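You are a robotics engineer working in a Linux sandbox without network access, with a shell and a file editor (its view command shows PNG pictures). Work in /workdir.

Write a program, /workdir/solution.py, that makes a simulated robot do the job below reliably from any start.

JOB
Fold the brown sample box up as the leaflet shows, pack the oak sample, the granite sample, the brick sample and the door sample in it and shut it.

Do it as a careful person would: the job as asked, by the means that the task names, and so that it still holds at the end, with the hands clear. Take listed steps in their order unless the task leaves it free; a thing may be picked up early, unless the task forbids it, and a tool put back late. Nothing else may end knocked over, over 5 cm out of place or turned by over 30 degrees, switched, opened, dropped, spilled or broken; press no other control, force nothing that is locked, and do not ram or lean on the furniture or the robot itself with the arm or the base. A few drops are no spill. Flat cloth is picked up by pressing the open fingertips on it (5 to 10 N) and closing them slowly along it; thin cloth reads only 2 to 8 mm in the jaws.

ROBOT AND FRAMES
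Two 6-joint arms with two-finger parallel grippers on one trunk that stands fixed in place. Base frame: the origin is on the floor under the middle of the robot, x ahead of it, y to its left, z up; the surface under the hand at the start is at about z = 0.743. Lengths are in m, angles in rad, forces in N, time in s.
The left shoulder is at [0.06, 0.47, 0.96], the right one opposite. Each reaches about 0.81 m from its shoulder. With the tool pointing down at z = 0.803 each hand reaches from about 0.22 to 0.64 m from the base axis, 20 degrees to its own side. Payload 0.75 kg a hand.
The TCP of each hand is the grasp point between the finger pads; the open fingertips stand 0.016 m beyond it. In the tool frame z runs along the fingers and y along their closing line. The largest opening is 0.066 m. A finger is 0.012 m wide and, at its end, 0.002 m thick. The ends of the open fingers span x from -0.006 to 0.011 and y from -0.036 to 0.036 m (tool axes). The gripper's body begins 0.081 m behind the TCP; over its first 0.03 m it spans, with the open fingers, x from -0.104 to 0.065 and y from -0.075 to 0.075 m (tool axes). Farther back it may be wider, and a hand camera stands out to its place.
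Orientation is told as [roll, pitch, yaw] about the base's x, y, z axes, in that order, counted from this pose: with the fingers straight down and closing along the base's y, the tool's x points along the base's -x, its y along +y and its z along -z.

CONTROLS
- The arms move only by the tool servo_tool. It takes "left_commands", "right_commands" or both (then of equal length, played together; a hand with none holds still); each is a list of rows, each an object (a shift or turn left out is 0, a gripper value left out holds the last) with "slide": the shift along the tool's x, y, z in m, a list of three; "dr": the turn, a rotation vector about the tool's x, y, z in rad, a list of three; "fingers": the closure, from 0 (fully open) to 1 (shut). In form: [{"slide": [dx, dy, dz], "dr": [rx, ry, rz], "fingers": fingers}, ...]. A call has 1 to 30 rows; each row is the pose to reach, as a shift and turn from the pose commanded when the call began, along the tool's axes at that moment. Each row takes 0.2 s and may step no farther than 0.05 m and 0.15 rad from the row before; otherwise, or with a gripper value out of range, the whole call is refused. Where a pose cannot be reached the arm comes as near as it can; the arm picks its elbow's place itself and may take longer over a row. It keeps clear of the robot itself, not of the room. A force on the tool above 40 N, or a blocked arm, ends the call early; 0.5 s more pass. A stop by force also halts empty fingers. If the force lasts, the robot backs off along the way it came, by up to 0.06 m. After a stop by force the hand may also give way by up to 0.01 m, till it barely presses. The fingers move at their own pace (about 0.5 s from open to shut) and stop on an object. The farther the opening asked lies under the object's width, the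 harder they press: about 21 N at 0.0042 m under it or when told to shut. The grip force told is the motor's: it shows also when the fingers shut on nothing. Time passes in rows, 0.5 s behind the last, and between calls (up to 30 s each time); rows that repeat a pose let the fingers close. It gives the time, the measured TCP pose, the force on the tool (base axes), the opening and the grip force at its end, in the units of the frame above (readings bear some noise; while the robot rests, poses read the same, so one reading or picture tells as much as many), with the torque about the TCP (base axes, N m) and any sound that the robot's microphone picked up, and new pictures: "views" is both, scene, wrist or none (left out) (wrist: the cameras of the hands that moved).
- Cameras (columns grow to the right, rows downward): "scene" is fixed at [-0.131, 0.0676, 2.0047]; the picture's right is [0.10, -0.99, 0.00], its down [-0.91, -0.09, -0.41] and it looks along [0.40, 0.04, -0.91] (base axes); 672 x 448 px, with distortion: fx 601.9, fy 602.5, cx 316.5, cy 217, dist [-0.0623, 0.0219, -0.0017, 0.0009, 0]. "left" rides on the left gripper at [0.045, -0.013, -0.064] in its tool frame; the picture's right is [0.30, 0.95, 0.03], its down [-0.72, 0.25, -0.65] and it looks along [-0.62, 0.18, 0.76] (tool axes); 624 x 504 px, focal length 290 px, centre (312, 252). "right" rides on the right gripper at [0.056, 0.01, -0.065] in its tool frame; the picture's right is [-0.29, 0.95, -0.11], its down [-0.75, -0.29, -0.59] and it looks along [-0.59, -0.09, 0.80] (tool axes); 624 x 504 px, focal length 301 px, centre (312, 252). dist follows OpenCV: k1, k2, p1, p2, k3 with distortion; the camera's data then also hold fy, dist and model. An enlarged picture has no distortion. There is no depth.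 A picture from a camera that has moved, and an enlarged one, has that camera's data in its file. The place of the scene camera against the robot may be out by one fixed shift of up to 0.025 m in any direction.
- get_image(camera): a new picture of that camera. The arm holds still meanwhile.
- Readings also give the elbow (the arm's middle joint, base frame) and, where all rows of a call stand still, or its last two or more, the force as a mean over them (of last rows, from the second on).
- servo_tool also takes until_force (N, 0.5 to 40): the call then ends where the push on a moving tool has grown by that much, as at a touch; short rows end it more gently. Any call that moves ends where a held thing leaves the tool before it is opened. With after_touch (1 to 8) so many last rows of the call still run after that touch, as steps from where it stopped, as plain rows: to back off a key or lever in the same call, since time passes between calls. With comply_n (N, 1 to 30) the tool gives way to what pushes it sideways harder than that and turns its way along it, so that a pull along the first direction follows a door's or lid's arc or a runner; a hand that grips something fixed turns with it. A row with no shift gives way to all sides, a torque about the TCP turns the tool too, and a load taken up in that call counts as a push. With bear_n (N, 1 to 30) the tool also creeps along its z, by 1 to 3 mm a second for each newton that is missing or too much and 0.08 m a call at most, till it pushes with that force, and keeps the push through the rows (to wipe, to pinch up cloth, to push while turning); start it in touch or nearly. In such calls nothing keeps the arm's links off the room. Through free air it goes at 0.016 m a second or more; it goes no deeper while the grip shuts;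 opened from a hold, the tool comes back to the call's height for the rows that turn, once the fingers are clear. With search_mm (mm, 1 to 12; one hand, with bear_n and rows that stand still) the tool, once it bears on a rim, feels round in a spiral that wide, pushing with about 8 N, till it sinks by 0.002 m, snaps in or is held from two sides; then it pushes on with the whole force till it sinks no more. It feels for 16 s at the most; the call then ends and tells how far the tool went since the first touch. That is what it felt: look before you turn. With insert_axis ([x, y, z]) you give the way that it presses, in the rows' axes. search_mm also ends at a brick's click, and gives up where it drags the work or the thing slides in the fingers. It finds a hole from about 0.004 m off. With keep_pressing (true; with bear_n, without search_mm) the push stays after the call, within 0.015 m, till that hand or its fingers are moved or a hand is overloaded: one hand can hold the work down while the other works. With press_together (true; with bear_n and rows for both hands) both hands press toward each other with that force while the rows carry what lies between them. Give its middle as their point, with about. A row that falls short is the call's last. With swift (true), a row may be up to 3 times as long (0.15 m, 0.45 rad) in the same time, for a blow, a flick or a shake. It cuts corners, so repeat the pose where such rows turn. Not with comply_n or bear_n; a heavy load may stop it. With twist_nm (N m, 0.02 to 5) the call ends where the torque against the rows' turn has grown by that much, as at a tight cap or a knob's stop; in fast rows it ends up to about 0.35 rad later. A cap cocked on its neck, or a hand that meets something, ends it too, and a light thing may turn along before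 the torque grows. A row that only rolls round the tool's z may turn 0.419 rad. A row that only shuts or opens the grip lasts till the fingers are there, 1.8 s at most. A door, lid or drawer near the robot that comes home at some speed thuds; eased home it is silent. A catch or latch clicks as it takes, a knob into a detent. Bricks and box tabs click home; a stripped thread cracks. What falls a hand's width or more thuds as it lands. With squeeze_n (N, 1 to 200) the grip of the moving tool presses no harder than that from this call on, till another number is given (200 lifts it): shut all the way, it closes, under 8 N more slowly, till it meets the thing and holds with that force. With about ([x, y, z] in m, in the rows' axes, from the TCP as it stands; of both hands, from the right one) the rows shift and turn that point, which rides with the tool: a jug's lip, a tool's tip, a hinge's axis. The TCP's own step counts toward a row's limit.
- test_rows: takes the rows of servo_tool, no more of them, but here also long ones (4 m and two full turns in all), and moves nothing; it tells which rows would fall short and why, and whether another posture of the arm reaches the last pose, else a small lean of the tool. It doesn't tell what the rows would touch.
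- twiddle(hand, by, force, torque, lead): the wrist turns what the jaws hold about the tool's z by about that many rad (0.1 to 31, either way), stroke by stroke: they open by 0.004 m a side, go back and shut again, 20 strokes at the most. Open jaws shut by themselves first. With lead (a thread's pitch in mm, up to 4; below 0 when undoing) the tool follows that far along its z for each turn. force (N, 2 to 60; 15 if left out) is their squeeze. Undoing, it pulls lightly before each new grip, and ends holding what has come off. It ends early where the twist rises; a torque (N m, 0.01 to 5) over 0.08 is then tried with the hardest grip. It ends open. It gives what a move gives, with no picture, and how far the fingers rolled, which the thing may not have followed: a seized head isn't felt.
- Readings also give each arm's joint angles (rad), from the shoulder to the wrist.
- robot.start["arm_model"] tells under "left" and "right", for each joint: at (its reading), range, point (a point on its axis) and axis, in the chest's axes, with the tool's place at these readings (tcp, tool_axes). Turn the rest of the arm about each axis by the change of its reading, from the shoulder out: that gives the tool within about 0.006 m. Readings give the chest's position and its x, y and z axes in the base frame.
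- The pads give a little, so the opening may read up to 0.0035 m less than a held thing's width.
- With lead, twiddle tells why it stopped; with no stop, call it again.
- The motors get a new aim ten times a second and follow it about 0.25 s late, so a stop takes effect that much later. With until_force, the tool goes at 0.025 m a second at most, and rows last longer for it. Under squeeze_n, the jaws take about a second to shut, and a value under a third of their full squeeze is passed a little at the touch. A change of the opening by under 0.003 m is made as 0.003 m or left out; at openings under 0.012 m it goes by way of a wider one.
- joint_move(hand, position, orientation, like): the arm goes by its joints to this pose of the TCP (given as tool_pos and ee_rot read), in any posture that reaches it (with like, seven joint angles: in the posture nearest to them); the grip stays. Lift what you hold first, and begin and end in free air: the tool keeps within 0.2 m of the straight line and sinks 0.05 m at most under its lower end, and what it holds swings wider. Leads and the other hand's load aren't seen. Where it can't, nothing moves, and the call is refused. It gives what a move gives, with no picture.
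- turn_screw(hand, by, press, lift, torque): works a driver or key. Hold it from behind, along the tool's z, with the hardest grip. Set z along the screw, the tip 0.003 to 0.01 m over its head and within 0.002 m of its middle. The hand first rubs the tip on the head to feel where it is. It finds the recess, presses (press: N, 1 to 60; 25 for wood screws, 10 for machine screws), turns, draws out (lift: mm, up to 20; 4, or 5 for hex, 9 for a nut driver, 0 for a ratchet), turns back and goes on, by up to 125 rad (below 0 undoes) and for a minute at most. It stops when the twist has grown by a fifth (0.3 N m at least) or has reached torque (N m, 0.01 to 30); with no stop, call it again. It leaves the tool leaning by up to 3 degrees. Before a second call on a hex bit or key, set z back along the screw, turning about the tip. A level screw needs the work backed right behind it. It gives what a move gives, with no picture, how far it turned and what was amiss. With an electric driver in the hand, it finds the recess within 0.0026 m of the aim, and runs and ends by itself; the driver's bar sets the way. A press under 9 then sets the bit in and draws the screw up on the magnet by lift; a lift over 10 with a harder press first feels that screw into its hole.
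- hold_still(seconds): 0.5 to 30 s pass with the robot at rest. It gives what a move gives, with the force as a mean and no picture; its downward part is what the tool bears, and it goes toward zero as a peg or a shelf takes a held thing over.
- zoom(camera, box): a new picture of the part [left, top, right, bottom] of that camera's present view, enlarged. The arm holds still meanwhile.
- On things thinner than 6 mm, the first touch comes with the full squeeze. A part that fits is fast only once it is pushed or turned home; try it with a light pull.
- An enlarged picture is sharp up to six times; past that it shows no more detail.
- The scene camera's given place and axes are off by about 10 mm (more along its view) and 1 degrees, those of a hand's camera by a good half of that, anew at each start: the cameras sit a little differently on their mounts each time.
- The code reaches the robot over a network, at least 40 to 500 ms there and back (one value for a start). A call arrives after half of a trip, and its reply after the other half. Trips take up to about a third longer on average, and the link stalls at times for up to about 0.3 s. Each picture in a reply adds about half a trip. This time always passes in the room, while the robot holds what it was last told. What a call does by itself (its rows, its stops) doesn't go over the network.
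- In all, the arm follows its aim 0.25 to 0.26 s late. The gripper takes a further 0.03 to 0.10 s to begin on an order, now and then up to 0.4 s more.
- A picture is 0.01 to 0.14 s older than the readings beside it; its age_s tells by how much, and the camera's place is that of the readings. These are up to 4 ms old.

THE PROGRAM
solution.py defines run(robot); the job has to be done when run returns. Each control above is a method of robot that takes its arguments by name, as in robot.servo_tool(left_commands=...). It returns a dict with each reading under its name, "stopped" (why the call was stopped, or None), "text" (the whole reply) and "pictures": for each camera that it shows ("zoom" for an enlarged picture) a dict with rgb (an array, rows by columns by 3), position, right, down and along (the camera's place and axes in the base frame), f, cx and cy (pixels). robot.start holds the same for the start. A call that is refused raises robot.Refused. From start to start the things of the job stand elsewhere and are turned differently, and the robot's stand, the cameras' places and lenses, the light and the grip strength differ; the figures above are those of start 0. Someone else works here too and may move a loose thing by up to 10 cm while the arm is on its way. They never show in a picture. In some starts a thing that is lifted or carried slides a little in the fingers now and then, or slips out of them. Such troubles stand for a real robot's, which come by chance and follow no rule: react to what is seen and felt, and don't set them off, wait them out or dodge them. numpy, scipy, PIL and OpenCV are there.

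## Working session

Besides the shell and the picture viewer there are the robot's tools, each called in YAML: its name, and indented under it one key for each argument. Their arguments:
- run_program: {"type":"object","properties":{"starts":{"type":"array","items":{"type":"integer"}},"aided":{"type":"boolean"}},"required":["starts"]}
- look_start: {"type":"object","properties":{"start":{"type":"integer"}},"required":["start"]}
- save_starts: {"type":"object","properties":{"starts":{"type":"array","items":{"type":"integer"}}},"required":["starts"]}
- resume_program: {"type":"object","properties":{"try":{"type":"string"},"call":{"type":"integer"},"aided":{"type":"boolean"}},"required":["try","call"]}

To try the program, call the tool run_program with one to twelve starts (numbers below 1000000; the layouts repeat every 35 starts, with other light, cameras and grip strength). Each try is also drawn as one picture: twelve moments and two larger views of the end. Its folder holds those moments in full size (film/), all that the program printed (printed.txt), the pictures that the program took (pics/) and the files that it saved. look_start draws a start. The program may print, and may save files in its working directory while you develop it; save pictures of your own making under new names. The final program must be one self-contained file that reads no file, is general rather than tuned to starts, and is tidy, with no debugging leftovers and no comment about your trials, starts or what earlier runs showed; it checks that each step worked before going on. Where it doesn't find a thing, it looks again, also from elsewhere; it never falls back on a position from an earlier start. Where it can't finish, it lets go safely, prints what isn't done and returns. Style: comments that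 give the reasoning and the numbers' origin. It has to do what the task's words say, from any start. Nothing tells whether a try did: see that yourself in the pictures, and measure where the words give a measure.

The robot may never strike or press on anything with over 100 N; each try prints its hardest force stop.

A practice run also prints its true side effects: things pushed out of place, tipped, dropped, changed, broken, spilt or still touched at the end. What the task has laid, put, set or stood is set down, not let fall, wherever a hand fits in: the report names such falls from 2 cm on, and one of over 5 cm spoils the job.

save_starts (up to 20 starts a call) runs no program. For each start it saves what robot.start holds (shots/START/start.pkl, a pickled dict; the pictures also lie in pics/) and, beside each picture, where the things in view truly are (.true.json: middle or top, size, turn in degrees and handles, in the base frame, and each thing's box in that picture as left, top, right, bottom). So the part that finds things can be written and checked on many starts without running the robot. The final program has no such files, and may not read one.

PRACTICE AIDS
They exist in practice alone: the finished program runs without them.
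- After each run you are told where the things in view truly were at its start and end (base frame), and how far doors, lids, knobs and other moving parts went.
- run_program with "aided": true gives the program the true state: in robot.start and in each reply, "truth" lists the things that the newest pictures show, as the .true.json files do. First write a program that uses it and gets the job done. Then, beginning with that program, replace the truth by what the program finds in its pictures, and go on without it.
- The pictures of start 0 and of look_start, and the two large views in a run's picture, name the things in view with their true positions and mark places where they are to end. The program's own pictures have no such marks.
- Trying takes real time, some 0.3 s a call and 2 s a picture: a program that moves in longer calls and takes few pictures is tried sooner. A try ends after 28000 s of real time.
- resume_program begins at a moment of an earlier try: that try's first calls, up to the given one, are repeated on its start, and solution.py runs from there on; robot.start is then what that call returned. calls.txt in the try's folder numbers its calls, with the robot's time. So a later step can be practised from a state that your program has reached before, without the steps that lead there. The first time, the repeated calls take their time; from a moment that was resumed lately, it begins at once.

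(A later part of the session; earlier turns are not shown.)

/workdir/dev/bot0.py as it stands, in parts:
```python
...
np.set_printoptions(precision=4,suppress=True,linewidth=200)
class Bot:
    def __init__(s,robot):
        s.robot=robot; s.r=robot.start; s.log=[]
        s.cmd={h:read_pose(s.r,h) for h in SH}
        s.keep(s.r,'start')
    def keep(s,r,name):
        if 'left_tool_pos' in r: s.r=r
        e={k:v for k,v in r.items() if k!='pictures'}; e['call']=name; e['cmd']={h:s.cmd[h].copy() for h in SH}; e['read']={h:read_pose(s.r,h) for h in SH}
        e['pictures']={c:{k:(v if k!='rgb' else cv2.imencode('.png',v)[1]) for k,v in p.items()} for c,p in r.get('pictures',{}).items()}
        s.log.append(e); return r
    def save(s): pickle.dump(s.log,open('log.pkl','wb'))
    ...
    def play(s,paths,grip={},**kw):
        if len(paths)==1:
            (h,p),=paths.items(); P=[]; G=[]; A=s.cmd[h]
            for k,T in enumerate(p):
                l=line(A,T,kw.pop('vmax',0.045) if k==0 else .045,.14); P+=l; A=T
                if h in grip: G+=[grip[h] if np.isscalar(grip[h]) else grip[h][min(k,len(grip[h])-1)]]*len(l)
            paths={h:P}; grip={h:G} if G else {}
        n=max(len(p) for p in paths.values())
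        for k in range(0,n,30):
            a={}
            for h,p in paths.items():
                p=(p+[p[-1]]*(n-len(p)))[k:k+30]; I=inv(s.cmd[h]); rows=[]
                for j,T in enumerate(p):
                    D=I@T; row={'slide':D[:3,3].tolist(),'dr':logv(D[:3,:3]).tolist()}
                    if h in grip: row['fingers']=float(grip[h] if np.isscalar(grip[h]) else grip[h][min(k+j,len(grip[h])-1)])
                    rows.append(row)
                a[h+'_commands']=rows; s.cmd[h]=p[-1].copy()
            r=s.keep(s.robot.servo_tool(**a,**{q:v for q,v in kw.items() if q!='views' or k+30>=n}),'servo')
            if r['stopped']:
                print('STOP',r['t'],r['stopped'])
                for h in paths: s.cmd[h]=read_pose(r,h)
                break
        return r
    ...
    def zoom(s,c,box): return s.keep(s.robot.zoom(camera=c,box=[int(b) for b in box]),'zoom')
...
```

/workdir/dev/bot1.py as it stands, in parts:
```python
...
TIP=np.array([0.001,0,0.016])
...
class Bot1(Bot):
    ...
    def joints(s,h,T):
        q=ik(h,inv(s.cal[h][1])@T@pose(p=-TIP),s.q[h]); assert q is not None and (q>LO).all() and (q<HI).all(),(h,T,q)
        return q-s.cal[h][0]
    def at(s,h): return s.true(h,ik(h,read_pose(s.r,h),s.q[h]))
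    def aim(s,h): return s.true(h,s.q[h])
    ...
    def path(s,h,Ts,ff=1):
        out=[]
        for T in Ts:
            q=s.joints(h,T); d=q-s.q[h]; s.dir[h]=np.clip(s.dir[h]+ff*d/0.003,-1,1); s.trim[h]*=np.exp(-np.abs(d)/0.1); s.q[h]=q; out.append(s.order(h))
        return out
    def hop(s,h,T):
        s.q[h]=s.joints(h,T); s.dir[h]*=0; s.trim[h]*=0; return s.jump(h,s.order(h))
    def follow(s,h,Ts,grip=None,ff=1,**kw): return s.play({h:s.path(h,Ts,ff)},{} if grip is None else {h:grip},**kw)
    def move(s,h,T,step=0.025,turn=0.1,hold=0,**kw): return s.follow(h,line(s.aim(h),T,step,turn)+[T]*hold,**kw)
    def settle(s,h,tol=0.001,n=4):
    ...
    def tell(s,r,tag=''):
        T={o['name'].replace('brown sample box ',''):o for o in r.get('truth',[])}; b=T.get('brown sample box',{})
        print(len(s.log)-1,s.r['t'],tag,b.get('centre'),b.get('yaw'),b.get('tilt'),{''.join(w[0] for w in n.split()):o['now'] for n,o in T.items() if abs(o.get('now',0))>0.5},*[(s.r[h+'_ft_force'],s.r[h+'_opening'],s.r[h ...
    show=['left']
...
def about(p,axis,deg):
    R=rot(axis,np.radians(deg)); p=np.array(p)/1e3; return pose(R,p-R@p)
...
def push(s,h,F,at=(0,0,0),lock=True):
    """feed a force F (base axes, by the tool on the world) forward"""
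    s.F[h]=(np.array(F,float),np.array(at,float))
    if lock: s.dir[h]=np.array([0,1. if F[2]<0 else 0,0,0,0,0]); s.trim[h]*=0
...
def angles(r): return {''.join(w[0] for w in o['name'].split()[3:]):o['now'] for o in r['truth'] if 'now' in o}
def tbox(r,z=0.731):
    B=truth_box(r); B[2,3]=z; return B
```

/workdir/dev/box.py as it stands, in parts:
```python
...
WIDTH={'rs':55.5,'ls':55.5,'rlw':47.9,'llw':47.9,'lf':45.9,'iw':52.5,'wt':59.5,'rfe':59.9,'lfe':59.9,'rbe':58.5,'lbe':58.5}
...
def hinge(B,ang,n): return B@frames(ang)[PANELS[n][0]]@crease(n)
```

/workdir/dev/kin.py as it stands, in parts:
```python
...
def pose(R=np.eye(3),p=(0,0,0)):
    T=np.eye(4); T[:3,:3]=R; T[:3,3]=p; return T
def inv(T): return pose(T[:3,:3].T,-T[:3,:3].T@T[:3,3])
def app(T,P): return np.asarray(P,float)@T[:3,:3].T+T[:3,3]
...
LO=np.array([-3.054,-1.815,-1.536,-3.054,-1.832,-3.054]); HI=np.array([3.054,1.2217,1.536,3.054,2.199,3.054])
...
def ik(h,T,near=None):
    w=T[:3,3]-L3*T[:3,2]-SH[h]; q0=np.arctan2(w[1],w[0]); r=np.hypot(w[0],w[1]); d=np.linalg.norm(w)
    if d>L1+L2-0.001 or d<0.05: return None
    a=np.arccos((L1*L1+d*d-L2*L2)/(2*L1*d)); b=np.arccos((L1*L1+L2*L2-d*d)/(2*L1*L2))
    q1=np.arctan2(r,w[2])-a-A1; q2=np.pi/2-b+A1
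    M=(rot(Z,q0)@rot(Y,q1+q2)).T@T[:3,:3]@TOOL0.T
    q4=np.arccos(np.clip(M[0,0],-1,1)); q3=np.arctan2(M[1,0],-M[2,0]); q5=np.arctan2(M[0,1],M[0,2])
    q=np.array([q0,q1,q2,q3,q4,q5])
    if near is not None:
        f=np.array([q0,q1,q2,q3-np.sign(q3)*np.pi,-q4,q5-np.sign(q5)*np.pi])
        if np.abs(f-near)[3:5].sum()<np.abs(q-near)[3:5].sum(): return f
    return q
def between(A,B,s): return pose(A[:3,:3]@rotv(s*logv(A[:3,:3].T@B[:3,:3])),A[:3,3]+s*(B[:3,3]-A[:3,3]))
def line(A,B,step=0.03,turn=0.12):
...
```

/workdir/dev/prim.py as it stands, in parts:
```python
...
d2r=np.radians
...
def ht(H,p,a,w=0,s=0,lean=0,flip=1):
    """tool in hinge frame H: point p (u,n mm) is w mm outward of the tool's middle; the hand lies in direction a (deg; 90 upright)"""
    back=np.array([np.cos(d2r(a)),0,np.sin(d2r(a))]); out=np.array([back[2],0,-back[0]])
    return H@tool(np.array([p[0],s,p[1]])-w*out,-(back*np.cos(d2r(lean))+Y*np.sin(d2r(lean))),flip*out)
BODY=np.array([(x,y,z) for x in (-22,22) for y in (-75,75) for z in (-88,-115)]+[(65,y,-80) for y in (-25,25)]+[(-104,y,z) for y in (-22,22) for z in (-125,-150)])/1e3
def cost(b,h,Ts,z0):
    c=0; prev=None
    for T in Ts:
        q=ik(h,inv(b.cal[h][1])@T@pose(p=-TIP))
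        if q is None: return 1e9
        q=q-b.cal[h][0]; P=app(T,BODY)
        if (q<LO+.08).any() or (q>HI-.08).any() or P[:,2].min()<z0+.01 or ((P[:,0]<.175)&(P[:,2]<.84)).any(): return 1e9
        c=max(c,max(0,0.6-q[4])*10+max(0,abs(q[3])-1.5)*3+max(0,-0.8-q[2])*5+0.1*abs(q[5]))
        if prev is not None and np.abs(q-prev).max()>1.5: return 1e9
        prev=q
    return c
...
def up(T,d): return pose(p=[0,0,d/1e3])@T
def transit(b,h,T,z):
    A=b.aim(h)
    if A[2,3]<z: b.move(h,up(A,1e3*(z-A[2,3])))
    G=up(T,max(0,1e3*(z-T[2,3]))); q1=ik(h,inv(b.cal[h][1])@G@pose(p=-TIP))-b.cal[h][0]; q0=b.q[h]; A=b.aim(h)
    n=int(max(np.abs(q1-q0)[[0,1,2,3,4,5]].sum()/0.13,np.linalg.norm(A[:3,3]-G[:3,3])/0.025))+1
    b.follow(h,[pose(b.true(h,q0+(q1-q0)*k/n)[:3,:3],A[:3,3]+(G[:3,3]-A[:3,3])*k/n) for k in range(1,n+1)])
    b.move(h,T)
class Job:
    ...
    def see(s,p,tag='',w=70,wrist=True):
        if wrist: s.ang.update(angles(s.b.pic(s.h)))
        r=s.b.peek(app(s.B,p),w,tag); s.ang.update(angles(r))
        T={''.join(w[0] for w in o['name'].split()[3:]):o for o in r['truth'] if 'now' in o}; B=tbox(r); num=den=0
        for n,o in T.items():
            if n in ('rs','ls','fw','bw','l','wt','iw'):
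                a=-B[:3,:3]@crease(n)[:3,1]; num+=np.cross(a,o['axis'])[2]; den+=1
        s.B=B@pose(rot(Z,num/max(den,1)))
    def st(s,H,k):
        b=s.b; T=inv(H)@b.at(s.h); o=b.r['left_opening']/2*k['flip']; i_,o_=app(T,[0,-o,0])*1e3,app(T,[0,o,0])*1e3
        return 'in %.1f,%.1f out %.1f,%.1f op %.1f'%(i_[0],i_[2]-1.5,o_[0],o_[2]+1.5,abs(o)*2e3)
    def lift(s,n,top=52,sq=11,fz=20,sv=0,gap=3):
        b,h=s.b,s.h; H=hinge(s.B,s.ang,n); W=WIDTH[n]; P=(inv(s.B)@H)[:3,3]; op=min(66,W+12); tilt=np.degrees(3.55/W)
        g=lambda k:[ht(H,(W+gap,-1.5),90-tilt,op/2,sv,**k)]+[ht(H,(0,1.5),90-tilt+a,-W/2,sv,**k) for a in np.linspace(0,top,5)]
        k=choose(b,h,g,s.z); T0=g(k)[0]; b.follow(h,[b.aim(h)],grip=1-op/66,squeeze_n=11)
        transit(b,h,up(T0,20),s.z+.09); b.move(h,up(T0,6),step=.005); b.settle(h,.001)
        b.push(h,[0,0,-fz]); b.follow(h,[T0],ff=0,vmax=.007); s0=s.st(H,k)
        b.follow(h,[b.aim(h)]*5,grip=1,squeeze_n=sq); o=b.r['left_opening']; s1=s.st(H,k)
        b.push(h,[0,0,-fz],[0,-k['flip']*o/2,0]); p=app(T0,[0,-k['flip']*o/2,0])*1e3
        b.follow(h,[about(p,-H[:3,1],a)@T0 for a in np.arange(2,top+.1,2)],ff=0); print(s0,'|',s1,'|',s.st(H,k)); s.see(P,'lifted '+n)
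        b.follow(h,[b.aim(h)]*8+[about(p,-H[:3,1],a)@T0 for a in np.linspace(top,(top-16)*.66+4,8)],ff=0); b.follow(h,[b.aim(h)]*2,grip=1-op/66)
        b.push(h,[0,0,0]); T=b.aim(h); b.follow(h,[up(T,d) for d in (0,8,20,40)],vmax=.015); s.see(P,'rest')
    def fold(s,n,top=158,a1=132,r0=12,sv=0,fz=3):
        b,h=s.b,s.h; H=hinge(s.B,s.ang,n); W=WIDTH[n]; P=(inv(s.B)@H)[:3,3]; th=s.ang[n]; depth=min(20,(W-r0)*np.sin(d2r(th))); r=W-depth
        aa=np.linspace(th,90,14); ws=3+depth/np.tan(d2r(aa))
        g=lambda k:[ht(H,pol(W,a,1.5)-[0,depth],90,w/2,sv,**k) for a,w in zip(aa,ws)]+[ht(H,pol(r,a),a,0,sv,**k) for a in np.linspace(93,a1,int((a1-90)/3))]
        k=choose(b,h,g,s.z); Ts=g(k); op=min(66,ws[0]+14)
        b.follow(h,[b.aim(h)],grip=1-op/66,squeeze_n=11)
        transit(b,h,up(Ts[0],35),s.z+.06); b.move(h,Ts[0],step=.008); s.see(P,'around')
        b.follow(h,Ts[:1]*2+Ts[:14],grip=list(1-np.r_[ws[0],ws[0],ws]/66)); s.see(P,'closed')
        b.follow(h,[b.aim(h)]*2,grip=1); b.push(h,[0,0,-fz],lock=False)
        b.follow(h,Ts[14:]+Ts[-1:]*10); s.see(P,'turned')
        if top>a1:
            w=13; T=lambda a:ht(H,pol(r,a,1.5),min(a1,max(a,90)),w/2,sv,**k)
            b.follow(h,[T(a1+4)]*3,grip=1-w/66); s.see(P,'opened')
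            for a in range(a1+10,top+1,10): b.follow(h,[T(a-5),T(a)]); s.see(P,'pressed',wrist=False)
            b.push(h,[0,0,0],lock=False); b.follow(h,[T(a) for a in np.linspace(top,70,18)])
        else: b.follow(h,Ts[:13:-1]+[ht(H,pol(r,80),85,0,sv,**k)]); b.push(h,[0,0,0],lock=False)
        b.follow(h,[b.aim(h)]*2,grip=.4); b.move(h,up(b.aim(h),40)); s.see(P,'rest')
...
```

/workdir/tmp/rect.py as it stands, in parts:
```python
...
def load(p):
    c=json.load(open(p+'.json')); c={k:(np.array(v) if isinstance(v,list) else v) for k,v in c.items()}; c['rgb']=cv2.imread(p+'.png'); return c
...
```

resume_program:
  try: "013_start11"
  call: 127
  aided: true

```text
start 11: the program ran to its end; ended at 347 s after 94 calls; force stops 0; side effects: none; picture: runs/014_start11/film.png
truly, at the start (base frame, m): brown sample box middle [0.407, 0.134, 0.733], turned 0.0 degrees; oak sample middle [0.626, -0.083, 0.742], turned 39.0 degrees; brown sample box inside top [0.407, 0.135, 0.734], turned 0.0 degrees; granite sample middle [0.425, -0.229, 0.742], turned -29.0 degrees; brick sample middle [0.386, -0.139, 0.741], turned -52.0 degrees; door sample middle [0.524, -0.229, 0.74], turned -112.0 degrees; brown sample box back wall middle [0.406, 0.243, 0.733], turned to -0.0 degrees (shut 90.0, open 0.0); brown sample box left side middle [0.282, 0.133, 0.733], turned to 0.0 degrees (shut 90.0, open 0.0); brown sample box left back ear middle [0.282, 0.241, 0.733], turned to 0.0 degrees (shut 90.0, open 0.0); brown sample box front wall middle [0.407, 0.024, 0.733], turned to -0.0 degrees (shut 90.0, open 0.0); brown sample box right side middle [0.531, 0.134, 0.733], turned to 0.0 degrees (shut 90.0, open 0.0); brown sample box right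 back ear middle [0.53, 0.241, 0.733], turned to 0.0 degrees (shut 90.0, open 0.0); brown sample box wall top middle [0.407, -0.007, 0.733], turned to -0.0 degrees (shut 90.0, open 0.0); brown sample box left front ear middle [0.283, 0.026, 0.733], turned to -0.0 degrees (shut 90.0, open 0.0); brown sample box lid middle [0.406, 0.347, 0.733], turned to 0.0 degrees (shut 90.0, open 0.0); brown sample box right front ear middle [0.531, 0.026, 0.733], turned to -0.0 degrees (shut 90.0, open 0.0)
truly, at the end (base frame, m): brown sample box middle [0.436, 0.17, 0.733], turned 4.0 degrees; oak sample middle [0.626, -0.083, 0.742], turned 39.0 degrees; brown sample box inside top [0.436, 0.172, 0.734], turned 4.0 degrees; granite sample middle [0.425, -0.229, 0.742], turned -29.0 degrees; brick sample middle [0.386, -0.139, 0.741], turned -52.0 degrees; door sample middle [0.524, -0.229, 0.74], turned -112.0 degrees; brown sample box left side middle [0.312, 0.162, 0.737], turned to 9.2 degrees (shut 90.0, open 0.0); brown sample box left front ear middle [0.32, 0.054, 0.737], turned to 0.6 degrees (shut 90.0, open 0.0); brown sample box left back ear middle [0.305, 0.269, 0.737], turned to 0.7 degrees (shut 90.0, open 0.0); brown sample box front wall middle [0.443, 0.061, 0.733], turned to 0.4 degrees (shut 90.0, open 0.0); brown sample box back wall middle [0.429, 0.279, 0.733], turned to -0.0 degrees (shut 90.0, open 0.0); brown sample box wall top middle [0.445, 0.03, 0.733], turned to 0.6 degrees (shut 90.0, open 0.0); brown sample box right side middle [0.536, 0.177, 0.76], turned to 81.8 degrees (shut 90.0, open 0.0); brown sample box inner wall middle [0.447, 0.0, 0.734], turned to 0.8 degrees (shut 90.0, open 0.0); brown sample box left lid wing middle [0.309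, 0.379, 0.733], turned to 0.5 degrees (shut 90.0, open 0.0); brown sample box right front ear middle [0.544, 0.069, 0.76], turned to -1.3 degrees (shut 90.0, open 0.0)
truly, parts that move: brown sample box back wall turns from 90 (shut) to 0 (open) degrees: -0 at the start, -1 to 0.7 on the way, -0 at the end; brown sample box left side turns from 90 (shut) to 0 (open) degrees: 0 at the start, 0 to 9.2 on the way, 9.2 at the end; brown sample box left back ear turns from 90 (shut) to 0 (open) degrees: 0 at the start, 0 to 0.9 on the way, 0.7 at the end; brown sample box front wall turns from 90 (shut) to 0 (open) degrees: -0 at the start, -0.1 to 0.6 on the way, 0.4 at the end; brown sample box right side turns from 90 (shut) to 0 (open) degrees: 0 at the start, 0 to 140.9 on the way, 81.8 at the end; brown sample box right back ear turns from 90 (shut) to 0 (open) degrees: 0 at the start, -7.7 to 0 on the way, -1.3 at the end; brown sample box wall top turns from 90 (shut) to 0 (open) degrees: -0 at the start, -0 to 0.9 on the way, 0.6 at the end; brown sample box left front ear turns from 90 (shut) to 0 (open) degrees: -0 at the start, -0 to 0.6 on the way, 0.6 at the end
 0.8} ([0.2, -0.5, 1.5], 0.0, 21.4)
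36 268.9 opened [0.424, 0.174, 0.733] 5.0 0 {'lf': 0.8, 'rbe': -1.3, 'lbe': 0.7, 'rs': 81.9, 'ls': 0.8} ([0.0, -0.5, 1.0], 0.013, 0.2)
38 270.3 pressed [0.424, 0.174, 0.733] 5.0 0 {'lf': 0.8, 'rbe': -1.3, 'lbe': 0.7, 'rs': 81.9, 'ls': 0.8} ([0.0, -0.7, 1.5], 0.013, 0.0)
40 271.5 pressed [0.424, 0.174, 0.733] 5.0 0 {'lf': 0.8, 'rbe': -1.3, 'lbe': 0.7, 'rs': 81.9, 'ls': 0.8} ([0.7, -1.3, 1.4], 0.013, 0.1)
42 272.8 pressed [0.424, 0.174, 0.733] 5.0 0 {'lf': 0.8, 'rbe': -1.3, 'lbe': 0.7, 'rs': 81.9, 'ls': 0.8} ([-2.1, 1.6, 17.6], 0.013, 0.2)
47 279.4 rest [0.424, 0.174, 0.733] 5.0 0 {'rbe': -1.3, 'lf': 0.8, 'rs': 81.9, 'lbe': 0.7, 'ls': 0.8} ([0.1, 0.3, -2.4], 0.04, 0.0)
settle 3 [ 1.8 -2.3  0.3]
in -6.8,0.9 out 58.8,-0.2 op 65.8 | in 3.3,0.0 out 55.4,0.1 op 52.2 | in 8.5,1.4 out 17.1,13.1 op 12.2
61 306.7 lifted ls [0.416, 0.174, 0.733] 4.0 0 {'ls': 8.7, 'lfe': 0.6, 'lbe': 0.7, 'wt': 0.6, 'iw': 0.8, 'rs': 81.8, 'rfe': -1.3, 'rbe': -1.3} ([-4.0, 0.7, 8.1], 0.0122, 0.1)
66 314.0 rest [0.433, 0.169, 0.733] 4.0 0 {'ls': 8.6, 'lbe': 0.7, 'lfe': 0.6, 'wt': 0.6, 'iw': 0.8, 'rs': 81.8, 'rbe': -1.3} ([-0.3, 0.2, -2.8], 0.0655, 0.1)
73 322.3 around [0.433, 0.169, 0.733] 4.0 0 {'ls': 8.6, 'lfe': 0.6, 'lbe': 0.7, 'wt': 0.6, 'iw': 0.8, 'rs': 81.8, 'rfe': -1.3} ([0.9, -0.3, 1.0], 0.0597, 0.0)
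76 327.1 closed [0.436, 0.17, 0.733] 4.0 0 {'ls': 9.2, 'lfe': 0.6, 'lbe': 0.7, 'wt': 0.6, 'rs': 81.8, 'iw': 0.8, 'rfe': -1.3} ([-4.1, 2.7, -0.1], 0.0026, 0.1)
80 334.4 turned [0.436, 0.17, 0.733] 4.0 0 {'ls': 9.2, 'lfe': 0.6, 'lbe': 0.7, 'rs': 81.8, 'wt': 0.6, 'iw': 0.8, 'rfe': -1.3, 'rbe': -1.3} ([-6.1, 3.3, 1.4], 0.0, 25.7)
83 336.0 opened [0.436, 0.17, 0.733] 4.0 0 {'ls': 9.2, 'lfe': 0.6, 'lbe': 0.7, 'rs': 81.8, 'wt': 0.6, 'iw': 0.8, 'rfe': -1.3, 'rbe': -1.3} ([-1.5, 0.5, 0.5], 0.013, 0.2)
85 337.4 pressed [0.436, 0.17, 0.733] 4.0 0 {'ls': 9.2, 'lfe': 0.6, 'rs': 81.8, 'lbe': 0.7, 'wt': 0.6, 'rfe': -1.3, 'iw': 0.8, 'rbe': -1.3} ([-7.0, 3.7, 2.1], 0.013, 0.0)
87 338.7 pressed [0.436, 0.17, 0.733] 4.0 0 {'ls': 9.2, 'rs': 81.8, 'lfe': 0.6, 'wt': 0.6, 'lbe': 0.7, 'rfe': -1.3, 'iw': 0.8, 'rbe': -1.3} ([-7.2, 3.2, 2.2], 0.013, 0.0)
89 340.1 pressed [0.436, 0.17, 0.733] 4.0 0 {'ls': 9.2, 'rs': 81.8, 'lfe': 0.6, 'wt': 0.6, 'lbe': 0.7, 'rfe': -1.3, 'iw': 0.8, 'rbe': -1.3} ([-7.7, 3.7, 1.5], 0.013, 0.1)
94 346.8 rest [0.436, 0.17, 0.733] 4.0 0 {'ls': 9.2, 'lfe': 0.6, 'lbe': 0.7, 'wt': 0.6, 'rs': 81.8, 'iw': 0.8, 'rfe': -1.3} ([-0.1, -0.3, -2.8], 0.04, 0.1)
```

```bash
cd /workdir && head -8 runs/014_start11/printed.txt | cut -c1-220; R=runs/014_start11/pics; ls $R | grep png | tr '\n' ' ' | cut -c1-700
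```

```text
2 214.4 start [0.424, 0.171, 0.733] 7.0 0 {'rs': 82.5, 'rfe': -1.3, 'rbe': -1.3, 'wt': 0.6, 'iw': 0.8, 'ls': 0.8} ([0.5, -0.6, -2.3], 0.0333, 0.1)
choose [  1.39 -20.     1.  ]
in -7.6,2.4 out 49.4,1.9 op 57.1 | in 3.8,1.5 out 49.0,2.1 op 45.2 | in 7.7,1.5 out 7.7,4.5 op 0.0
14 238.0 lifted rlw [0.428, 0.172, 0.733] 6.0 0 {'rbe': -1.3, 'lf': 0.8, 'rs': 82.3, 'lbe': 0.7, 'ls': 0.8, 'rfe': -1.3} ([2.1, -0.5, 10.5], 0.0, 11.9)
19 245.5 rest [0.424, 0.171, 0.733] 7.0 0 {'rbe': -1.3, 'lf': 0.8, 'rs': 82.3, 'lbe': 0.7, 'ls': 0.8} ([4.3, -1.7, -3.0], 0.0597, 0.2)
choose [  1.09 -30.     1.  ]
26 254.2 around [0.424, 0.171, 0.733] 7.0 0 {'rbe': -1.3, 'lf': 0.8, 'rs': 82.3, 'lbe': 0.7, 'rfe': -1.3} ([-5.1, 1.0, 5.6], 0.0528, 1.0)
29 259.8 closed [0.424, 0.174, 0.733] 5.0 0 {'rbe': -1.3, 'lf': 0.8, 'rs': 81.9, 'lbe': 0.7, 'ls': 0.8, 'rfe': -1.3} ([2.7, -0.8, -3.0], 0.0038, 0.0)
156_left.png 157_zoom.png 170_left.png 171_zoom.png 176_left.png 177_zoom.png 183_left.png 184_zoom.png 187_left.png 188_zoom.png 191_left.png 192_zoom.png 194_left.png 195_zoom.png 197_zoom.png 199_zoom.png 201_zoom.png 206_left.png 207_zoom.png 221_left.png 222_zoom.png 227_left.png 228_zoom.png 234_left.png 235_zoom.png 237_left.png 238_zoom.png 242_left.png 243_zoom.png 245_left.png 246_zoom.png 248_zoom.png 250_zoom.png 252_zoom.png 257_left.png 258_zoom.png 
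```

```bash
cd /workdir && python3 - <<'E'
s=open('dev/kin.py').read()
s=s.replace("""    if near is not None:
""","""    if near is not None:
        if q4<0.06 and abs(q4*np.sin(q3-near[3]))<0.004:
            d=q3-near[3]; return np.array([q0,q1,q2,near[3],q4*np.cos(d),(q5+d+np.pi)%(2*np.pi)-np.pi])
""")
open('dev/kin.py','w').write(s)
s=open('dev/bot1.py').read()
s=s.replace("@pose(p=-TIP),s.q[h]); assert","@pose(p=-TIP),s.q[h]+s.cal[h][0]); assert")
open('dev/bot1.py','w').write(s)
s=open('dev/prim.py').read()
a=s.index("def cost("); b=s.index("def up(")
s=s[:a]+'''def solve(b,h,Ts):
    Q=[ik(h,inv(b.cal[h][1])@T@pose(p=-TIP)) for T in Ts]
    return None if any(q is None for q in Q) else np.array(Q)
def miss(Q):
    """how far (rad, signed) the path passes beside the straight wrist"""
    v=Q[:,4,None]*np.c_[np.cos(Q[:,3]),np.sin(Q[:,3])]
    for a,c in zip(v,v[1:]):
        if a[0]>0>=c[0]: return a[1]+(c[1]-a[1])*a[0]/(a[0]-c[0])
    return v[-1,1] if v[-1,0]<.3 else 1
def cost(b,h,Ts,z0):
    Q=solve(b,h,Ts)
    if Q is None: return 1e9
    m=abs(miss(Q)); q=Q[0]
    for T in Ts:
        q=ik(h,inv(b.cal[h][1])@T@pose(p=-TIP),q); P=app(T,BODY)
        if (q<LO+.1).any() or (q>HI-.1).any() or P[:,2].min()<z0+.008 or ((P[:,0]<.175)&(P[:,2]<.84)).any(): return 1e9
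    return (0 if m<.002 else max(0,.3-m)*20)+.1*abs(Q[0,5])
def choose(b,h,gen,z0):
    o=[]
    for f in (1,-1):
        leans=[0,-5,5,-10,10,-15,15]; F=lambda l:solve(b,h,gen(dict(lean=l,flip=f))); l=0
        for it in range(3):
            A,B=F(l),F(l+1)
            if A is None or B is None or miss(A)==miss(B) or abs(l)>25: break
            l-=miss(A)/(miss(B)-miss(A))
        else: leans.append(l)
        o+=[(cost(b,h,gen(dict(lean=l,flip=f)),z0)+abs(l)/10,l,f) for l in leans]
    o.sort()
    if o[0][1]: print('choose',np.round(o[0],2))
    assert o[0][0]<1e8
    return dict(lean=o[0][1],flip=o[0][2])
'''+s[b:]
a=s.index("    def lift("); b=s.index("    def fold(")
s=s[:a]+'''    def lift(s,n,top=48,sq=11,fz=20,sv=0,gap=4):
        b,h=s.b,s.h; H=hinge(s.B,s.ang,n); W=WIDTH[n]; P=(inv(s.B)@H)[:3,3]; op=min(66,W+12); tilt=np.degrees(3.55/W)
        g=lambda k:[ht(H,(W+gap,-1.5),90-tilt,op/2,sv,**k)]+[ht(H,(W-op,1.5),87+a,-op/2,sv,**k) for a in np.linspace(0,top,9)]
        k=choose(b,h,g,s.z); T0=up(g(k)[0],5*abs(np.sin(d2r(k['lean'])))); f=k['flip']; ax=-H[:3,1]; b.follow(h,[b.aim(h)],grip=1-op/66,squeeze_n=sq)
        transit(b,h,up(T0,20),s.z+.09); b.move(h,up(T0,6),step=.005); b.settle(h,.0015)
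        b.push(h,[0,0,-fz]); b.follow(h,[T0],ff=0,vmax=.007); log=[s.st(H,k)]
        b.follow(h,[T0@pose(p=[0,f*d/1e3,0]) for d in (1,3,5,5,5)],grip=1,ff=0); o=b.r['left_opening']; log.append(s.st(H,k))
        p=app(b.at(h),[0,f*o/2,0]); T=T0.copy(); T[:2,3]+=(p-app(T0,[0,f*o/2,0]))[:2]; T[2,3]+=p[2]-app(T,[0,f*o/2,0])[2]; p*=1e3
        T1=about(p,ax,-2)@T; sh=pose(p=[0,-f*(op/1e3-o)/2,0]); d=np.degrees(3.3/(o*1e3+gap)-3.3/op)+.1; T2=about(p,ax,d)@T@sh
        b.push(h,[0,0,-fz],[0,f*o/2,0]); b.follow(h,[T1,T1,T1@sh,T1@sh,T1@sh,T2],grip=[1,1-op/66],ff=0)
        b.push(h,[0,0,-fz]); b.follow(h,[T2],ff=0); log.append(s.st(H,k))
        b.follow(h,[T2]*4,grip=1); o=b.r['left_opening']; log.append(s.st(H,k))
        b.push(h,[0,0,-fz],[0,-f*o/2,0]); p=app(T2,[0,-f*o/2,0])*1e3
        b.follow(h,[about(p,ax,a)@T2 for a in np.arange(2,top+.1,2)],ff=0); print(*log,s.st(H,k),b.r['left_joint angles'],sep=' | '); s.see(P,'lifted '+n)
        b.follow(h,[b.aim(h)]*8+[about(p,ax,a)@T2 for a in np.linspace(top,(top-16)*.66+2,8)],ff=0)
        b.push(h,[0,0,0]); T=b.aim(h); b.follow(h,[up(T,d) for d in (0,0,8,20,40)],vmax=.015,grip=0); s.see(P,'rest'); assert s.ang[n]>12
'''+s[b:]
open('dev/prim.py','w').write(s)
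s=open('dev/bot1.py').read()
s=s.replace("abs(o.get('now',0))>0.5","abs(o.get('now',0))>1.9")
open('dev/bot1.py','w').write(s)
E
```

```text
(no output)
```

resume_program:
  try: "013_start11"
  call: 127
  aided: true

```text
start 11: the program crashed; ended at 323 s after 72 calls; force stops 0; side effects: none; picture: runs/015_start11/film.png
truly, at the start (base frame, m): brown sample box middle [0.407, 0.134, 0.733], turned 0.0 degrees; oak sample middle [0.626, -0.083, 0.742], turned 39.0 degrees; brown sample box inside top [0.407, 0.135, 0.734], turned 0.0 degrees; granite sample middle [0.425, -0.229, 0.742], turned -29.0 degrees; brick sample middle [0.386, -0.139, 0.741], turned -52.0 degrees; door sample middle [0.524, -0.229, 0.74], turned -112.0 degrees; brown sample box back wall middle [0.406, 0.243, 0.733], turned to -0.0 degrees (shut 90.0, open 0.0); brown sample box left side middle [0.282, 0.133, 0.733], turned to 0.0 degrees (shut 90.0, open 0.0); brown sample box left back ear middle [0.282, 0.241, 0.733], turned to 0.0 degrees (shut 90.0, open 0.0); brown sample box front wall middle [0.407, 0.024, 0.733], turned to -0.0 degrees (shut 90.0, open 0.0); brown sample box right side middle [0.531, 0.134, 0.733], turned to 0.0 degrees (shut 90.0, open 0.0); brown sample box right back ear middle [0.53, 0.241, 0.733], turned to 0.0 degrees (shut 90.0, open 0.0); brown sample box wall top middle [0.407, -0.007, 0.733], turned to -0.0 degrees (shut 90.0, open 0.0); brown sample box left front ear middle [0.283, 0.026, 0.733], turned to -0.0 degrees (shut 90.0, open 0.0); brown sample box lid middle [0.406, 0.347, 0.733], turned to 0.0 degrees (shut 90.0, open 0.0); brown sample box right front ear middle [0.531, 0.026, 0.733], turned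 to -0.0 degrees (shut 90.0, open 0.0)
truly, at the end (base frame, m): brown sample box middle [0.423, 0.17, 0.733], turned 5.0 degrees; oak sample middle [0.626, -0.083, 0.742], turned 39.0 degrees; brown sample box inside top [0.422, 0.172, 0.734], turned 5.0 degrees; granite sample middle [0.425, -0.229, 0.742], turned -29.0 degrees; brick sample middle [0.386, -0.139, 0.741], turned -52.0 degrees; door sample middle [0.524, -0.229, 0.74], turned -112.0 degrees; brown sample box left side middle [0.299, 0.159, 0.733], turned to 0.8 degrees (shut 90.0, open 0.0); brown sample box back wall middle [0.412, 0.279, 0.733], turned to -0.0 degrees (shut 90.0, open 0.0); brown sample box left back ear middle [0.289, 0.266, 0.733], turned to 0.7 degrees (shut 90.0, open 0.0); brown sample box right side middle [0.522, 0.18, 0.76], turned to 82.3 degrees (shut 90.0, open 0.0); brown sample box front wall middle [0.433, 0.062, 0.733], turned to 0.2 degrees (shut 90.0, open 0.0); brown sample box left front ear middle [0.309, 0.052, 0.733], turned to 0.6 degrees (shut 90.0, open 0.0); brown sample box wall top middle [0.435, 0.031, 0.733], turned to 0.6 degrees (shut 90.0, open 0.0); brown sample box right back ear middle [0.513, 0.287, 0.76], turned to -1.3 degrees (shut 90.0, open 0.0); brown sample box right front ear middle [0.533, 0.073, 0.76], turned to -1.3 degrees (shut 90.0, open 0.0); brown sample box inner wall middle [0.438, 0.001, 0.734], turned to 0.8 degrees (shut 90.0, open 0.0)
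truly, parts that move: brown sample box back wall turns from 90 (shut) to 0 (open) degrees: -0 at the start, -0.1 to -0 on the way, -0 at the end; brown sample box left side turns from 90 (shut) to 0 (open) degrees: 0 at the start, 0 to 0.8 on the way, 0.8 at the end; brown sample box left back ear turns from 90 (shut) to 0 (open) degrees: 0 at the start, 0 to 0.7 on the way, 0.7 at the end; brown sample box front wall turns from 90 (shut) to 0 (open) degrees: -0 at the start, -0 to 0.4 on the way, 0.2 at the end; brown sample box right side turns from 90 (shut) to 0 (open) degrees: 0 at the start, 0 to 82.5 on the way, 82.3 at the end; brown sample box right back ear turns from 90 (shut) to 0 (open) degrees: 0 at the start, -1.3 to 0 on the way, -1.3 at the end; brown sample box wall top turns from 90 (shut) to 0 (open) degrees: -0 at the start, -0 to 0.6 on the way, 0.6 at the end; brown sample box left front ear turns from 90 (shut) to 0 (open) degrees: -0 at the start, -0 to 0.6 on the way, 0.6 at the end
.171, 0.733] 7.0 0 {'rs': 82.5} ([0.5, -0.6, -2.3], 0.0333, 0.1)
choose [0.8 6.5 1. ]
settle 3 [ 0.6 -3.3  1.3]
in -8.2,3.2 out 50.0,2.0 op 58.3 | in 9.1,1.7 out 49.6,2.2 op 40.6 | in -7.7,2.5 out 50.8,2.0 op 58.6 | in -1.8,1.5 out 50.3,2.2 op 52.2 | in -1.2,4.7 out 42.6,31.5 op 49.9 | [0.112, 0.489, 0.0, 2.124, 0.609, -0.002, -1.869]
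19 244.3 lifted rlw [0.425, 0.172, 0.733] 6.0 0 {'rlw': 35.6, 'rs': 82.4} ([5.2, 1.9, 20.9], 0.0499, 10.4)
23 250.6 rest [0.421, 0.168, 0.733] 7.0 0 {'rlw': 12.8, 'rs': 82.3} ([-0.2, 0.4, -2.3], 0.0661, 0.2)
choose [ 0.62 -5.    1.  ]
30 259.8 around [0.421, 0.168, 0.733] 7.0 0 {'rlw': 12.8, 'rs': 82.3} ([-7.7, 1.9, 19.4], 0.0505, 0.0)
33 265.0 closed [0.423, 0.17, 0.733] 5.0 0 {'rlw': 12.3, 'rs': 82.3} ([7.3, -1.1, -2.0], 0.002, 0.0)
37 272.3 turned [0.423, 0.17, 0.733] 5.0 0 {'rlw': 12.3, 'rs': 82.3} ([3.5, -0.8, -2.1], 0.0, 25.8)
40 273.9 opened [0.423, 0.17, 0.733] 5.0 0 {'rlw': 12.3, 'rs': 82.3} ([1.9, -1.2, -0.1], 0.013, 0.0)
42 275.3 pressed [0.423, 0.17, 0.733] 5.0 0 {'rlw': 12.3, 'rs': 82.3} ([2.3, -0.6, 0.0], 0.013, 0.0)
44 276.5 pressed [0.423, 0.17, 0.733] 5.0 0 {'rlw': 12.3, 'rs': 82.3} ([1.0, -0.4, 0.7], 0.013, 0.1)
46 277.9 pressed [0.423, 0.17, 0.733] 5.0 0 {'rlw': 12.3, 'rs': 82.3} ([1.2, -0.2, 1.8], 0.013, 0.0)
51 284.7 rest [0.423, 0.17, 0.733] 5.0 0 {'rlw': 12.3, 'rs': 82.3} ([0.2, -0.4, -3.2], 0.04, 0.0)
settle 3 [-5.7 25.7 51. ]
in -10.7,40.9 out 54.0,57.6 op 66.1 | in 2.4,41.5 out 46.6,53.9 op 45.2 | in -35.2,86.4 out 29.1,104.4 op 66.1 | in -3.4,94.1 out -2.8,97.2 op 0.6 | in -13.5,84.0 out -13.1,87.5 op 0.6 | [0.527, 0.929, 0.0, 1.183, 0.639, 1.838, -0.991]
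68 316.3 lifted ls [0.423, 0.17, 0.733] 5.0 0 {'rs': 82.3} ([-5.9, 3.8, 1.4], 0.0006, 0.1)
72 322.4 rest [0.423, 0.17, 0.733] 5.0 0 {'rs': 82.3} ([0.0, 0.2, -2.4], 0.0658, 0.1)
Traceback (most recent call last):
  File "solution.py", line 7, in run
    j.lift('ls'); j.fold('ls',top=170,a1=138)
    ~~~~~~^^^^^^
  File "/workdir/dev/prim.py", line 80, in lift
    b.push(h,[0,0,0]); T=b.aim(h); b.follow(h,[up(T,d) for d in (0,0,8,20,40)],vmax=.015,grip=0); s.see(P,'rest'); assert s.ang[n]>12
                                                                                                                          ^^^^^^^^^^^
AssertionError
```

```bash
cd /workdir && cat > tmp/j.py <<'E'
import sys; sys.path.insert(0,'dev')
from prim import *
import glob
np.set_printoptions(precision=3)
L=pickle.load(open(sorted(glob.glob('runs/*/log.pkl'))[-1],'rb')); h=sys.argv[3] if len(sys.argv)>3 else 'left'
for i,e in list(enumerate(L))[int(sys.argv[1]):int(sys.argv[2])]:
    if e['call']=='servo':
        j=e[h+'_joint angles']; j=np.array([-j[0] if h=='left' else j[0],j[1],j[3]-np.pi/2,-j[4],j[5],-j[6]])
        print(i,e['t'],ik(h,e['cmd'][h],e['st'][0][h]),j,[l for l in e['text'].split('\n') if not l.startswith(('t:','left_','right_','chest','left joints','right joints','truth'))])
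E
python3 tmp/j.py 14 25;  python3 tmp/j.py 53 59
```

```text
14 232.4 [-0.053  0.722  0.079 -0.231  0.842  1.469] [-0.045  0.698  0.05  -0.257  0.848  1.484] ['stops so far: 1, the hardest at 51 N']
15 233.2 [-0.053  0.72   0.077 -0.23   0.831  1.475] [-0.045  0.698  0.054 -0.257  0.843  1.484] ['stops so far: 1, the hardest at 51 N']
16 239.5 [-0.053  0.72   0.077 -0.23   0.831  1.475] [-0.045  0.698  0.052 -0.255  0.831  1.492] ['stops so far: 1, the hardest at 51 N']
17 244.3 [-0.163  0.545  0.766 -0.269 -0.437  1.518] [-0.112  0.489  0.553 -0.609 -0.002  1.869] ["left hand out of reach, approached as far as the arm can: row 18 (row 18: the arm can't take that pose from this posture; short by 0.004 m and 0.052 rad)", 'stops so far: 1, the hardest at 51 N']
20 248.6 [-0.096  0.544  0.463 -0.223  0.253  1.493] [-0.056  0.618  0.206 -0.265  0.642  1.504] ['stops so far: 1, the hardest at 51 N']
21 250.6 [-0.095  0.38   0.432 -0.176  0.336  1.435] [-0.052  0.581  0.115 -0.253  0.735  1.478] ['stops so far: 1, the hardest at 51 N']
24 252.7 [-0.095  0.38   0.432 -0.176  0.336  1.435] [-0.052  0.578  0.111 -0.253  0.738  1.482] ['stops so far: 1, the hardest at 51 N']
53 287.1 [-0.155  0.437  0.103  0.02   0.996  1.203] [-0.105  0.742 -0.327 -0.087  1.388  1.302] ['stops so far: 1, the hardest at 51 N']
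54 291.2 [-0.925  0.307  0.358 -0.013  0.829  0.476] [-0.728  0.37   0.091 -0.251  1.206  0.763] ['stops so far: 1, the hardest at 51 N']
55 292.4 [-0.927  0.467  0.407  0.006  0.633  0.455] [-0.759  0.433  0.207 -0.264  1.002  0.778] ['stops so far: 1, the hardest at 51 N']
56 293.6 [-0.928  0.504  0.407  0.01   0.596  0.45 ] [-0.77   0.454  0.225 -0.272  0.962  0.782] ['stops so far: 1, the hardest at 51 N']
57 294.9 [-1.083  0.557  0.586  0.289  0.237  0.122] [-0.911  0.405  0.488 -0.354  0.604  0.84 ] ['stops so far: 1, the hardest at 51 N']
58 296.1 [-1.098  0.659  0.39   0.65   0.234 -0.265] [-0.953  0.504  0.321 -0.284  0.504  0.695] ['stops so far: 1, the hardest at 51 N']
```

```bash
cd /workdir && python3 - <<'E'
s=open('dev/kin.py').read()
a=s.index("    if near is not None:"); b=s.index("    return q\ndef between")
s=s[:a]+s[b:]
open('dev/kin.py','w').write(s)
s=open('dev/bot0.py').read()
s=s.replace("""            if r['stopped']:
                print('STOP',r['t'],r['stopped'])""","""            if r['stopped'] or 'out of reach' in r['text']:
                print('STOP',r['t'],r['stopped'],[l for l in r['text'].split('\\n') if 'reach' in l]); s.lost=True""")
s=s.replace("class Bot:","class Bot:\n    lost=False")
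open('dev/bot0.py','w').write(s)
s=open('dev/prim.py').read()
a=s.index("def miss("); b=s.index("def up(")
s=s[:a]+'''def cost(b,h,Ts,z0):
    Q=solve(b,h,Ts)
    if Q is None or (Q<LO+.1).any() or (Q>HI-.1).any() or np.abs(np.diff(Q,axis=0)).max(initial=0)>2: return 1e9
    P=np.concatenate([app(T,BODY) for T in Ts])
    if P[:,2].min()<z0+.008 or ((P[:,0]<.175)&(P[:,2]<.84)).any(): return 1e9
    return max(0,.25-Q[:,4].min())*20+.1*abs(Q[0,5])
def choose(b,h,gen,z0):
    o=sorted((cost(b,h,gen(dict(lean=l,flip=f)),z0)+abs(l)/10,l,f) for l in range(-24,25,3) for f in (1,-1))
    if o[0][1]: print('choose',np.round(o[0],2))
    assert o[0][0]<1e8
    return dict(lean=o[0][1],flip=o[0][2])
'''+s[b:]
s=s.replace("""    G=up(T,max(0,""","""    if b.lost: b.hop(h,b.aim(h)); b.lost=False
    G=up(T,max(0,""")
s=s.replace("log=[s.st(H,k)]\n","log=[s.st(H,k)]; zt=app(b.at(h),[0,f*b.r['left_opening']/2,0])[2]; s.z+=zt-app(T0,[0,f*op/2e3,0])[2]\n")
s=s.replace("d=np.degrees(3.3/(o*1e3+gap)-3.3/op)+.1;","d=tilt-np.degrees(3/op-(.003-(app(b.at(h),[0,-f*o/2,0])[2]-zt))/o);")
s=s.replace("B=tbox(r);","B=tbox(r,s.z);")
s=s.replace("def lift(s,n,top=48","def lift(s,n,top=46")
open('dev/prim.py','w').write(s)
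E
```

```text
(no output)
```

resume_program:
  try: "013_start11"
  call: 127
  aided: true

```text
start 11: the program crashed; ended at 248 s after 20 calls; force stops 0; side effects: none; picture: runs/016_start11/film.png
truly, at the start (base frame, m): brown sample box middle [0.407, 0.134, 0.733], turned 0.0 degrees; oak sample middle [0.626, -0.083, 0.742], turned 39.0 degrees; brown sample box inside top [0.407, 0.135, 0.734], turned 0.0 degrees; granite sample middle [0.425, -0.229, 0.742], turned -29.0 degrees; brick sample middle [0.386, -0.139, 0.741], turned -52.0 degrees; door sample middle [0.524, -0.229, 0.74], turned -112.0 degrees; brown sample box back wall middle [0.406, 0.243, 0.733], turned to -0.0 degrees (shut 90.0, open 0.0); brown sample box left side middle [0.282, 0.133, 0.733], turned to 0.0 degrees (shut 90.0, open 0.0); brown sample box left back ear middle [0.282, 0.241, 0.733], turned to 0.0 degrees (shut 90.0, open 0.0); brown sample box front wall middle [0.407, 0.024, 0.733], turned to -0.0 degrees (shut 90.0, open 0.0); brown sample box right side middle [0.531, 0.134, 0.733], turned to 0.0 degrees (shut 90.0, open 0.0); brown sample box right back ear middle [0.53, 0.241, 0.733], turned to 0.0 degrees (shut 90.0, open 0.0); brown sample box wall top middle [0.407, -0.007, 0.733], turned to -0.0 degrees (shut 90.0, open 0.0); brown sample box left front ear middle [0.283, 0.026, 0.733], turned to -0.0 degrees (shut 90.0, open 0.0); brown sample box lid middle [0.406, 0.347, 0.733], turned to 0.0 degrees (shut 90.0, open 0.0); brown sample box right front ear middle [0.531, 0.026, 0.733], turned to -0.0 degrees (shut 90.0, open 0.0)
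truly, at the end (base frame, m): brown sample box middle [0.428, 0.17, 0.733], turned 7.0 degrees; oak sample middle [0.626, -0.083, 0.742], turned 39.0 degrees; granite sample middle [0.425, -0.229, 0.742], turned -29.0 degrees; brick sample middle [0.386, -0.139, 0.741], turned -52.0 degrees; door sample middle [0.524, -0.229, 0.74], turned -112.0 degrees; brown sample box right lid wing middle [0.514, 0.399, 0.733], turned to 0.6 degrees (shut 90.0, open 0.0); brown sample box right back ear middle [0.515, 0.289, 0.76], turned to -1.3 degrees (shut 90.0, open 0.0); brown sample box lid middle [0.402, 0.382, 0.733], turned to 0.0 degrees (shut 90.0, open 0.0); brown sample box lid flap middle [0.39, 0.48, 0.733], turned to 0.8 degrees (shut 90.0, open 0.0); brown sample box back wall middle [0.414, 0.278, 0.733], turned to -0.0 degrees (shut 90.0, open 0.0); brown sample box right side middle [0.527, 0.182, 0.76], turned to 82.2 degrees (shut 90.0, open 0.0); brown sample box left lid wing middle [0.289, 0.371, 0.733], turned to 0.4 degrees (shut 90.0, open 0.0); brown sample box left back ear middle [0.291, 0.262, 0.733], turned to 0.7 degrees (shut 90.0, open 0.0); brown sample box left side middle [0.304, 0.155, 0.733], turned to 0.8 degrees (shut 90.0, open 0.0); leaflet middle [0.785, 0.219, 0.864], turned -104.0 degrees; brown sample box right front ear middle [0.541, 0.075, 0.76], turned to -1.3 degrees (shut 90.0, open 0.0)
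truly, parts that move: brown sample box back wall turns from 90 (shut) to 0 (open) degrees: -0 at the start, -0 to -0 on the way, -0 at the end; brown sample box left side turns from 90 (shut) to 0 (open) degrees: 0 at the start, 0 to 0.8 on the way, 0.8 at the end; brown sample box left back ear turns from 90 (shut) to 0 (open) degrees: 0 at the start, 0 to 0.7 on the way, 0.7 at the end; brown sample box front wall turns from 90 (shut) to 0 (open) degrees: -0 at the start, -0 to 0.4 on the way, 0.2 at the end; brown sample box right side turns from 90 (shut) to 0 (open) degrees: 0 at the start, 0 to 82.5 on the way, 82.2 at the end; brown sample box right back ear turns from 90 (shut) to 0 (open) degrees: 0 at the start, -1.3 to 0 on the way, -1.3 at the end; brown sample box wall top turns from 90 (shut) to 0 (open) degrees: -0 at the start, -0 to 0.6 on the way, 0.6 at the end; brown sample box left front ear turns from 90 (shut) to 0 (open) degrees: -0 at the start, -0 to -0 on the way, -0 at the end
2 214.4 start [0.424, 0.171, 0.733] 7.0 0 {'rs': 82.5} ([0.5, -0.6, -2.3], 0.0333, 0.1)
choose [ 0.72 -6.    1.  ]
in -7.7,2.7 out 50.5,1.3 op 58.3 | in 10.2,0.8 out 49.8,1.3 op 39.7 | in -8.6,0.8 out 51.4,1.5 op 60.0 | in -8.6,0.5 out 49.3,1.1 op 58.0 | in -0.7,1.5 out -0.7,4.5 op 0.0 | [0.286, 0.55, 0.0, 2.257, -2.185, 0.407, 1.119]
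16 241.1 lifted rlw [0.432, 0.171, 0.733] 6.0 0 {'rs': 82.3} ([1.9, -0.2, 5.4], 0.0, 25.8)
20 247.3 rest [0.428, 0.17, 0.733] 7.0 0 {'rs': 82.2} ([-0.5, 0.0, -2.8], 0.0655, 0.1)
Traceback (most recent call last):
  File "solution.py", line 6, in run
    j.lift('rlw'); j.fold('rlw',top=170,a1=138)
    ~~~~~~^^^^^^^
  File "/workdir/dev/prim.py", line 64, in lift
    b.push(h,[0,0,0]); T=b.aim(h); b.follow(h,[up(T,d) for d in (0,0,8,20,40)],vmax=.015,grip=0); s.see(P,'rest'); assert s.ang[n]>12
                                                                                                                          ^^^^^^^^^^^
AssertionError
```

```bash
cd /workdir && cat > solution.py <<'E'
import sys; sys.path.insert(0,'/workdir/dev')
from prim import *
def lift(s,n,op2,lean,top=18,sq=11,fz=20,sv=0,gap=4,pics=False):
        b,h=s.b,s.h; H=hinge(s.B,{},n); W=WIDTH[n]; P=(inv(s.B)@H)[:3,3]; op=min(66,W+12); tilt=np.degrees(3.3/W)
        k=dict(lean=lean,flip=1); T0=up(ht(H,(W+gap,-1.5),90-tilt,op/2,sv,**k),5*abs(np.sin(d2r(k['lean'])))); f=k['flip']; ax=-H[:3,1]; b.follow(h,[b.aim(h)],grip=1-op/66,squeeze_n=sq)
        transit(b,h,up(T0,20),s.z+.09); b.move(h,up(T0,6),step=.005); b.settle(h,.0015)
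        b.push(h,[0,0,-fz]); b.follow(h,[T0],ff=0,vmax=.007); log=[s.st(H,k)]; zt=app(b.at(h),[0,f*b.r['left_opening']/2,0])[2]
        b.follow(h,[T0@pose(p=[0,f*d/1e3,0]) for d in (1,3,5,5,5)],grip=1,ff=0); o=b.r['left_opening']; log.append(s.st(H,k)); op=op2
        p=app(b.at(h),[0,f*o/2,0]); T=T0.copy(); T[:3,3]+=(p-app(T0,[0,f*o/2,0])); p*=1e3
        T1=about(p,ax,-2)@T; sh=pose(p=[0,-f*(op/1e3-o)/2,0]); d=tilt-np.degrees(3/op-(.003-(app(b.at(h),[0,-f*o/2,0])[2]-zt))/o); T2=about(p,ax,d)@T@sh
        b.push(h,[0,0,-fz],[0,f*o/2,0]); b.follow(h,[T1,T1,T1@sh,T1@sh,T1@sh,T2],grip=[1,1-op/66],ff=0); log.append(s.st(H,k))
        b.push(h,[0,0,-fz]); b.follow(h,[T2],ff=0); log.append(s.st(H,k))
        b.follow(h,[T2]*4,grip=1); o=b.r['left_opening']; log.append(s.st(H,k)); print(op2,lean,sq,*log,sep=' | ')
        b.push(h,[0,0,-fz],[0,-f*o/2,0]); p=app(T2,[0,-f*o/2,0])*1e3
        for a in (0,2,5,9,13,17):
            b.move(h,about(p,ax,a)@T2,turn=.036,ff=0,views='wrist'); th=angles(b.r).get(n,0); q=app(pose(rot(Y,d2r(th)))@inv(H)@b.at(h),[0,f*b.r['left_opening']/2,0])*1e3
            print('   ',a,th,s.st(H,k),'tip in flap %.1f %.1f'%(q[0],q[2]+1.5),b.r['left_grasp_force'])
            if pics and a in (0,5,17): b.zoom(h,[340,165,460,262])
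            if b.r['left_opening']<.03: break
        b.move(h,about(p,ax,5)@T2,ff=0); b.push(h,[0,0,0]); T=b.aim(h); b.follow(h,[up(T,d) for d in (0,0,8,20,40)],vmax=.015,grip=0); s.see(P,'rest',wrist=False)
def run(robot):
    j=Job(robot)
    try:
        lift(j,'rlw',59,0,pics=True); lift(j,'rlw',51,0); lift(j,'rlw',59,-10,pics=True); lift(j,'rlw',51,-10); lift(j,'rlw',59,-10,sq=6)
    finally: j.b.save()
E
```

```text
(no output)
```

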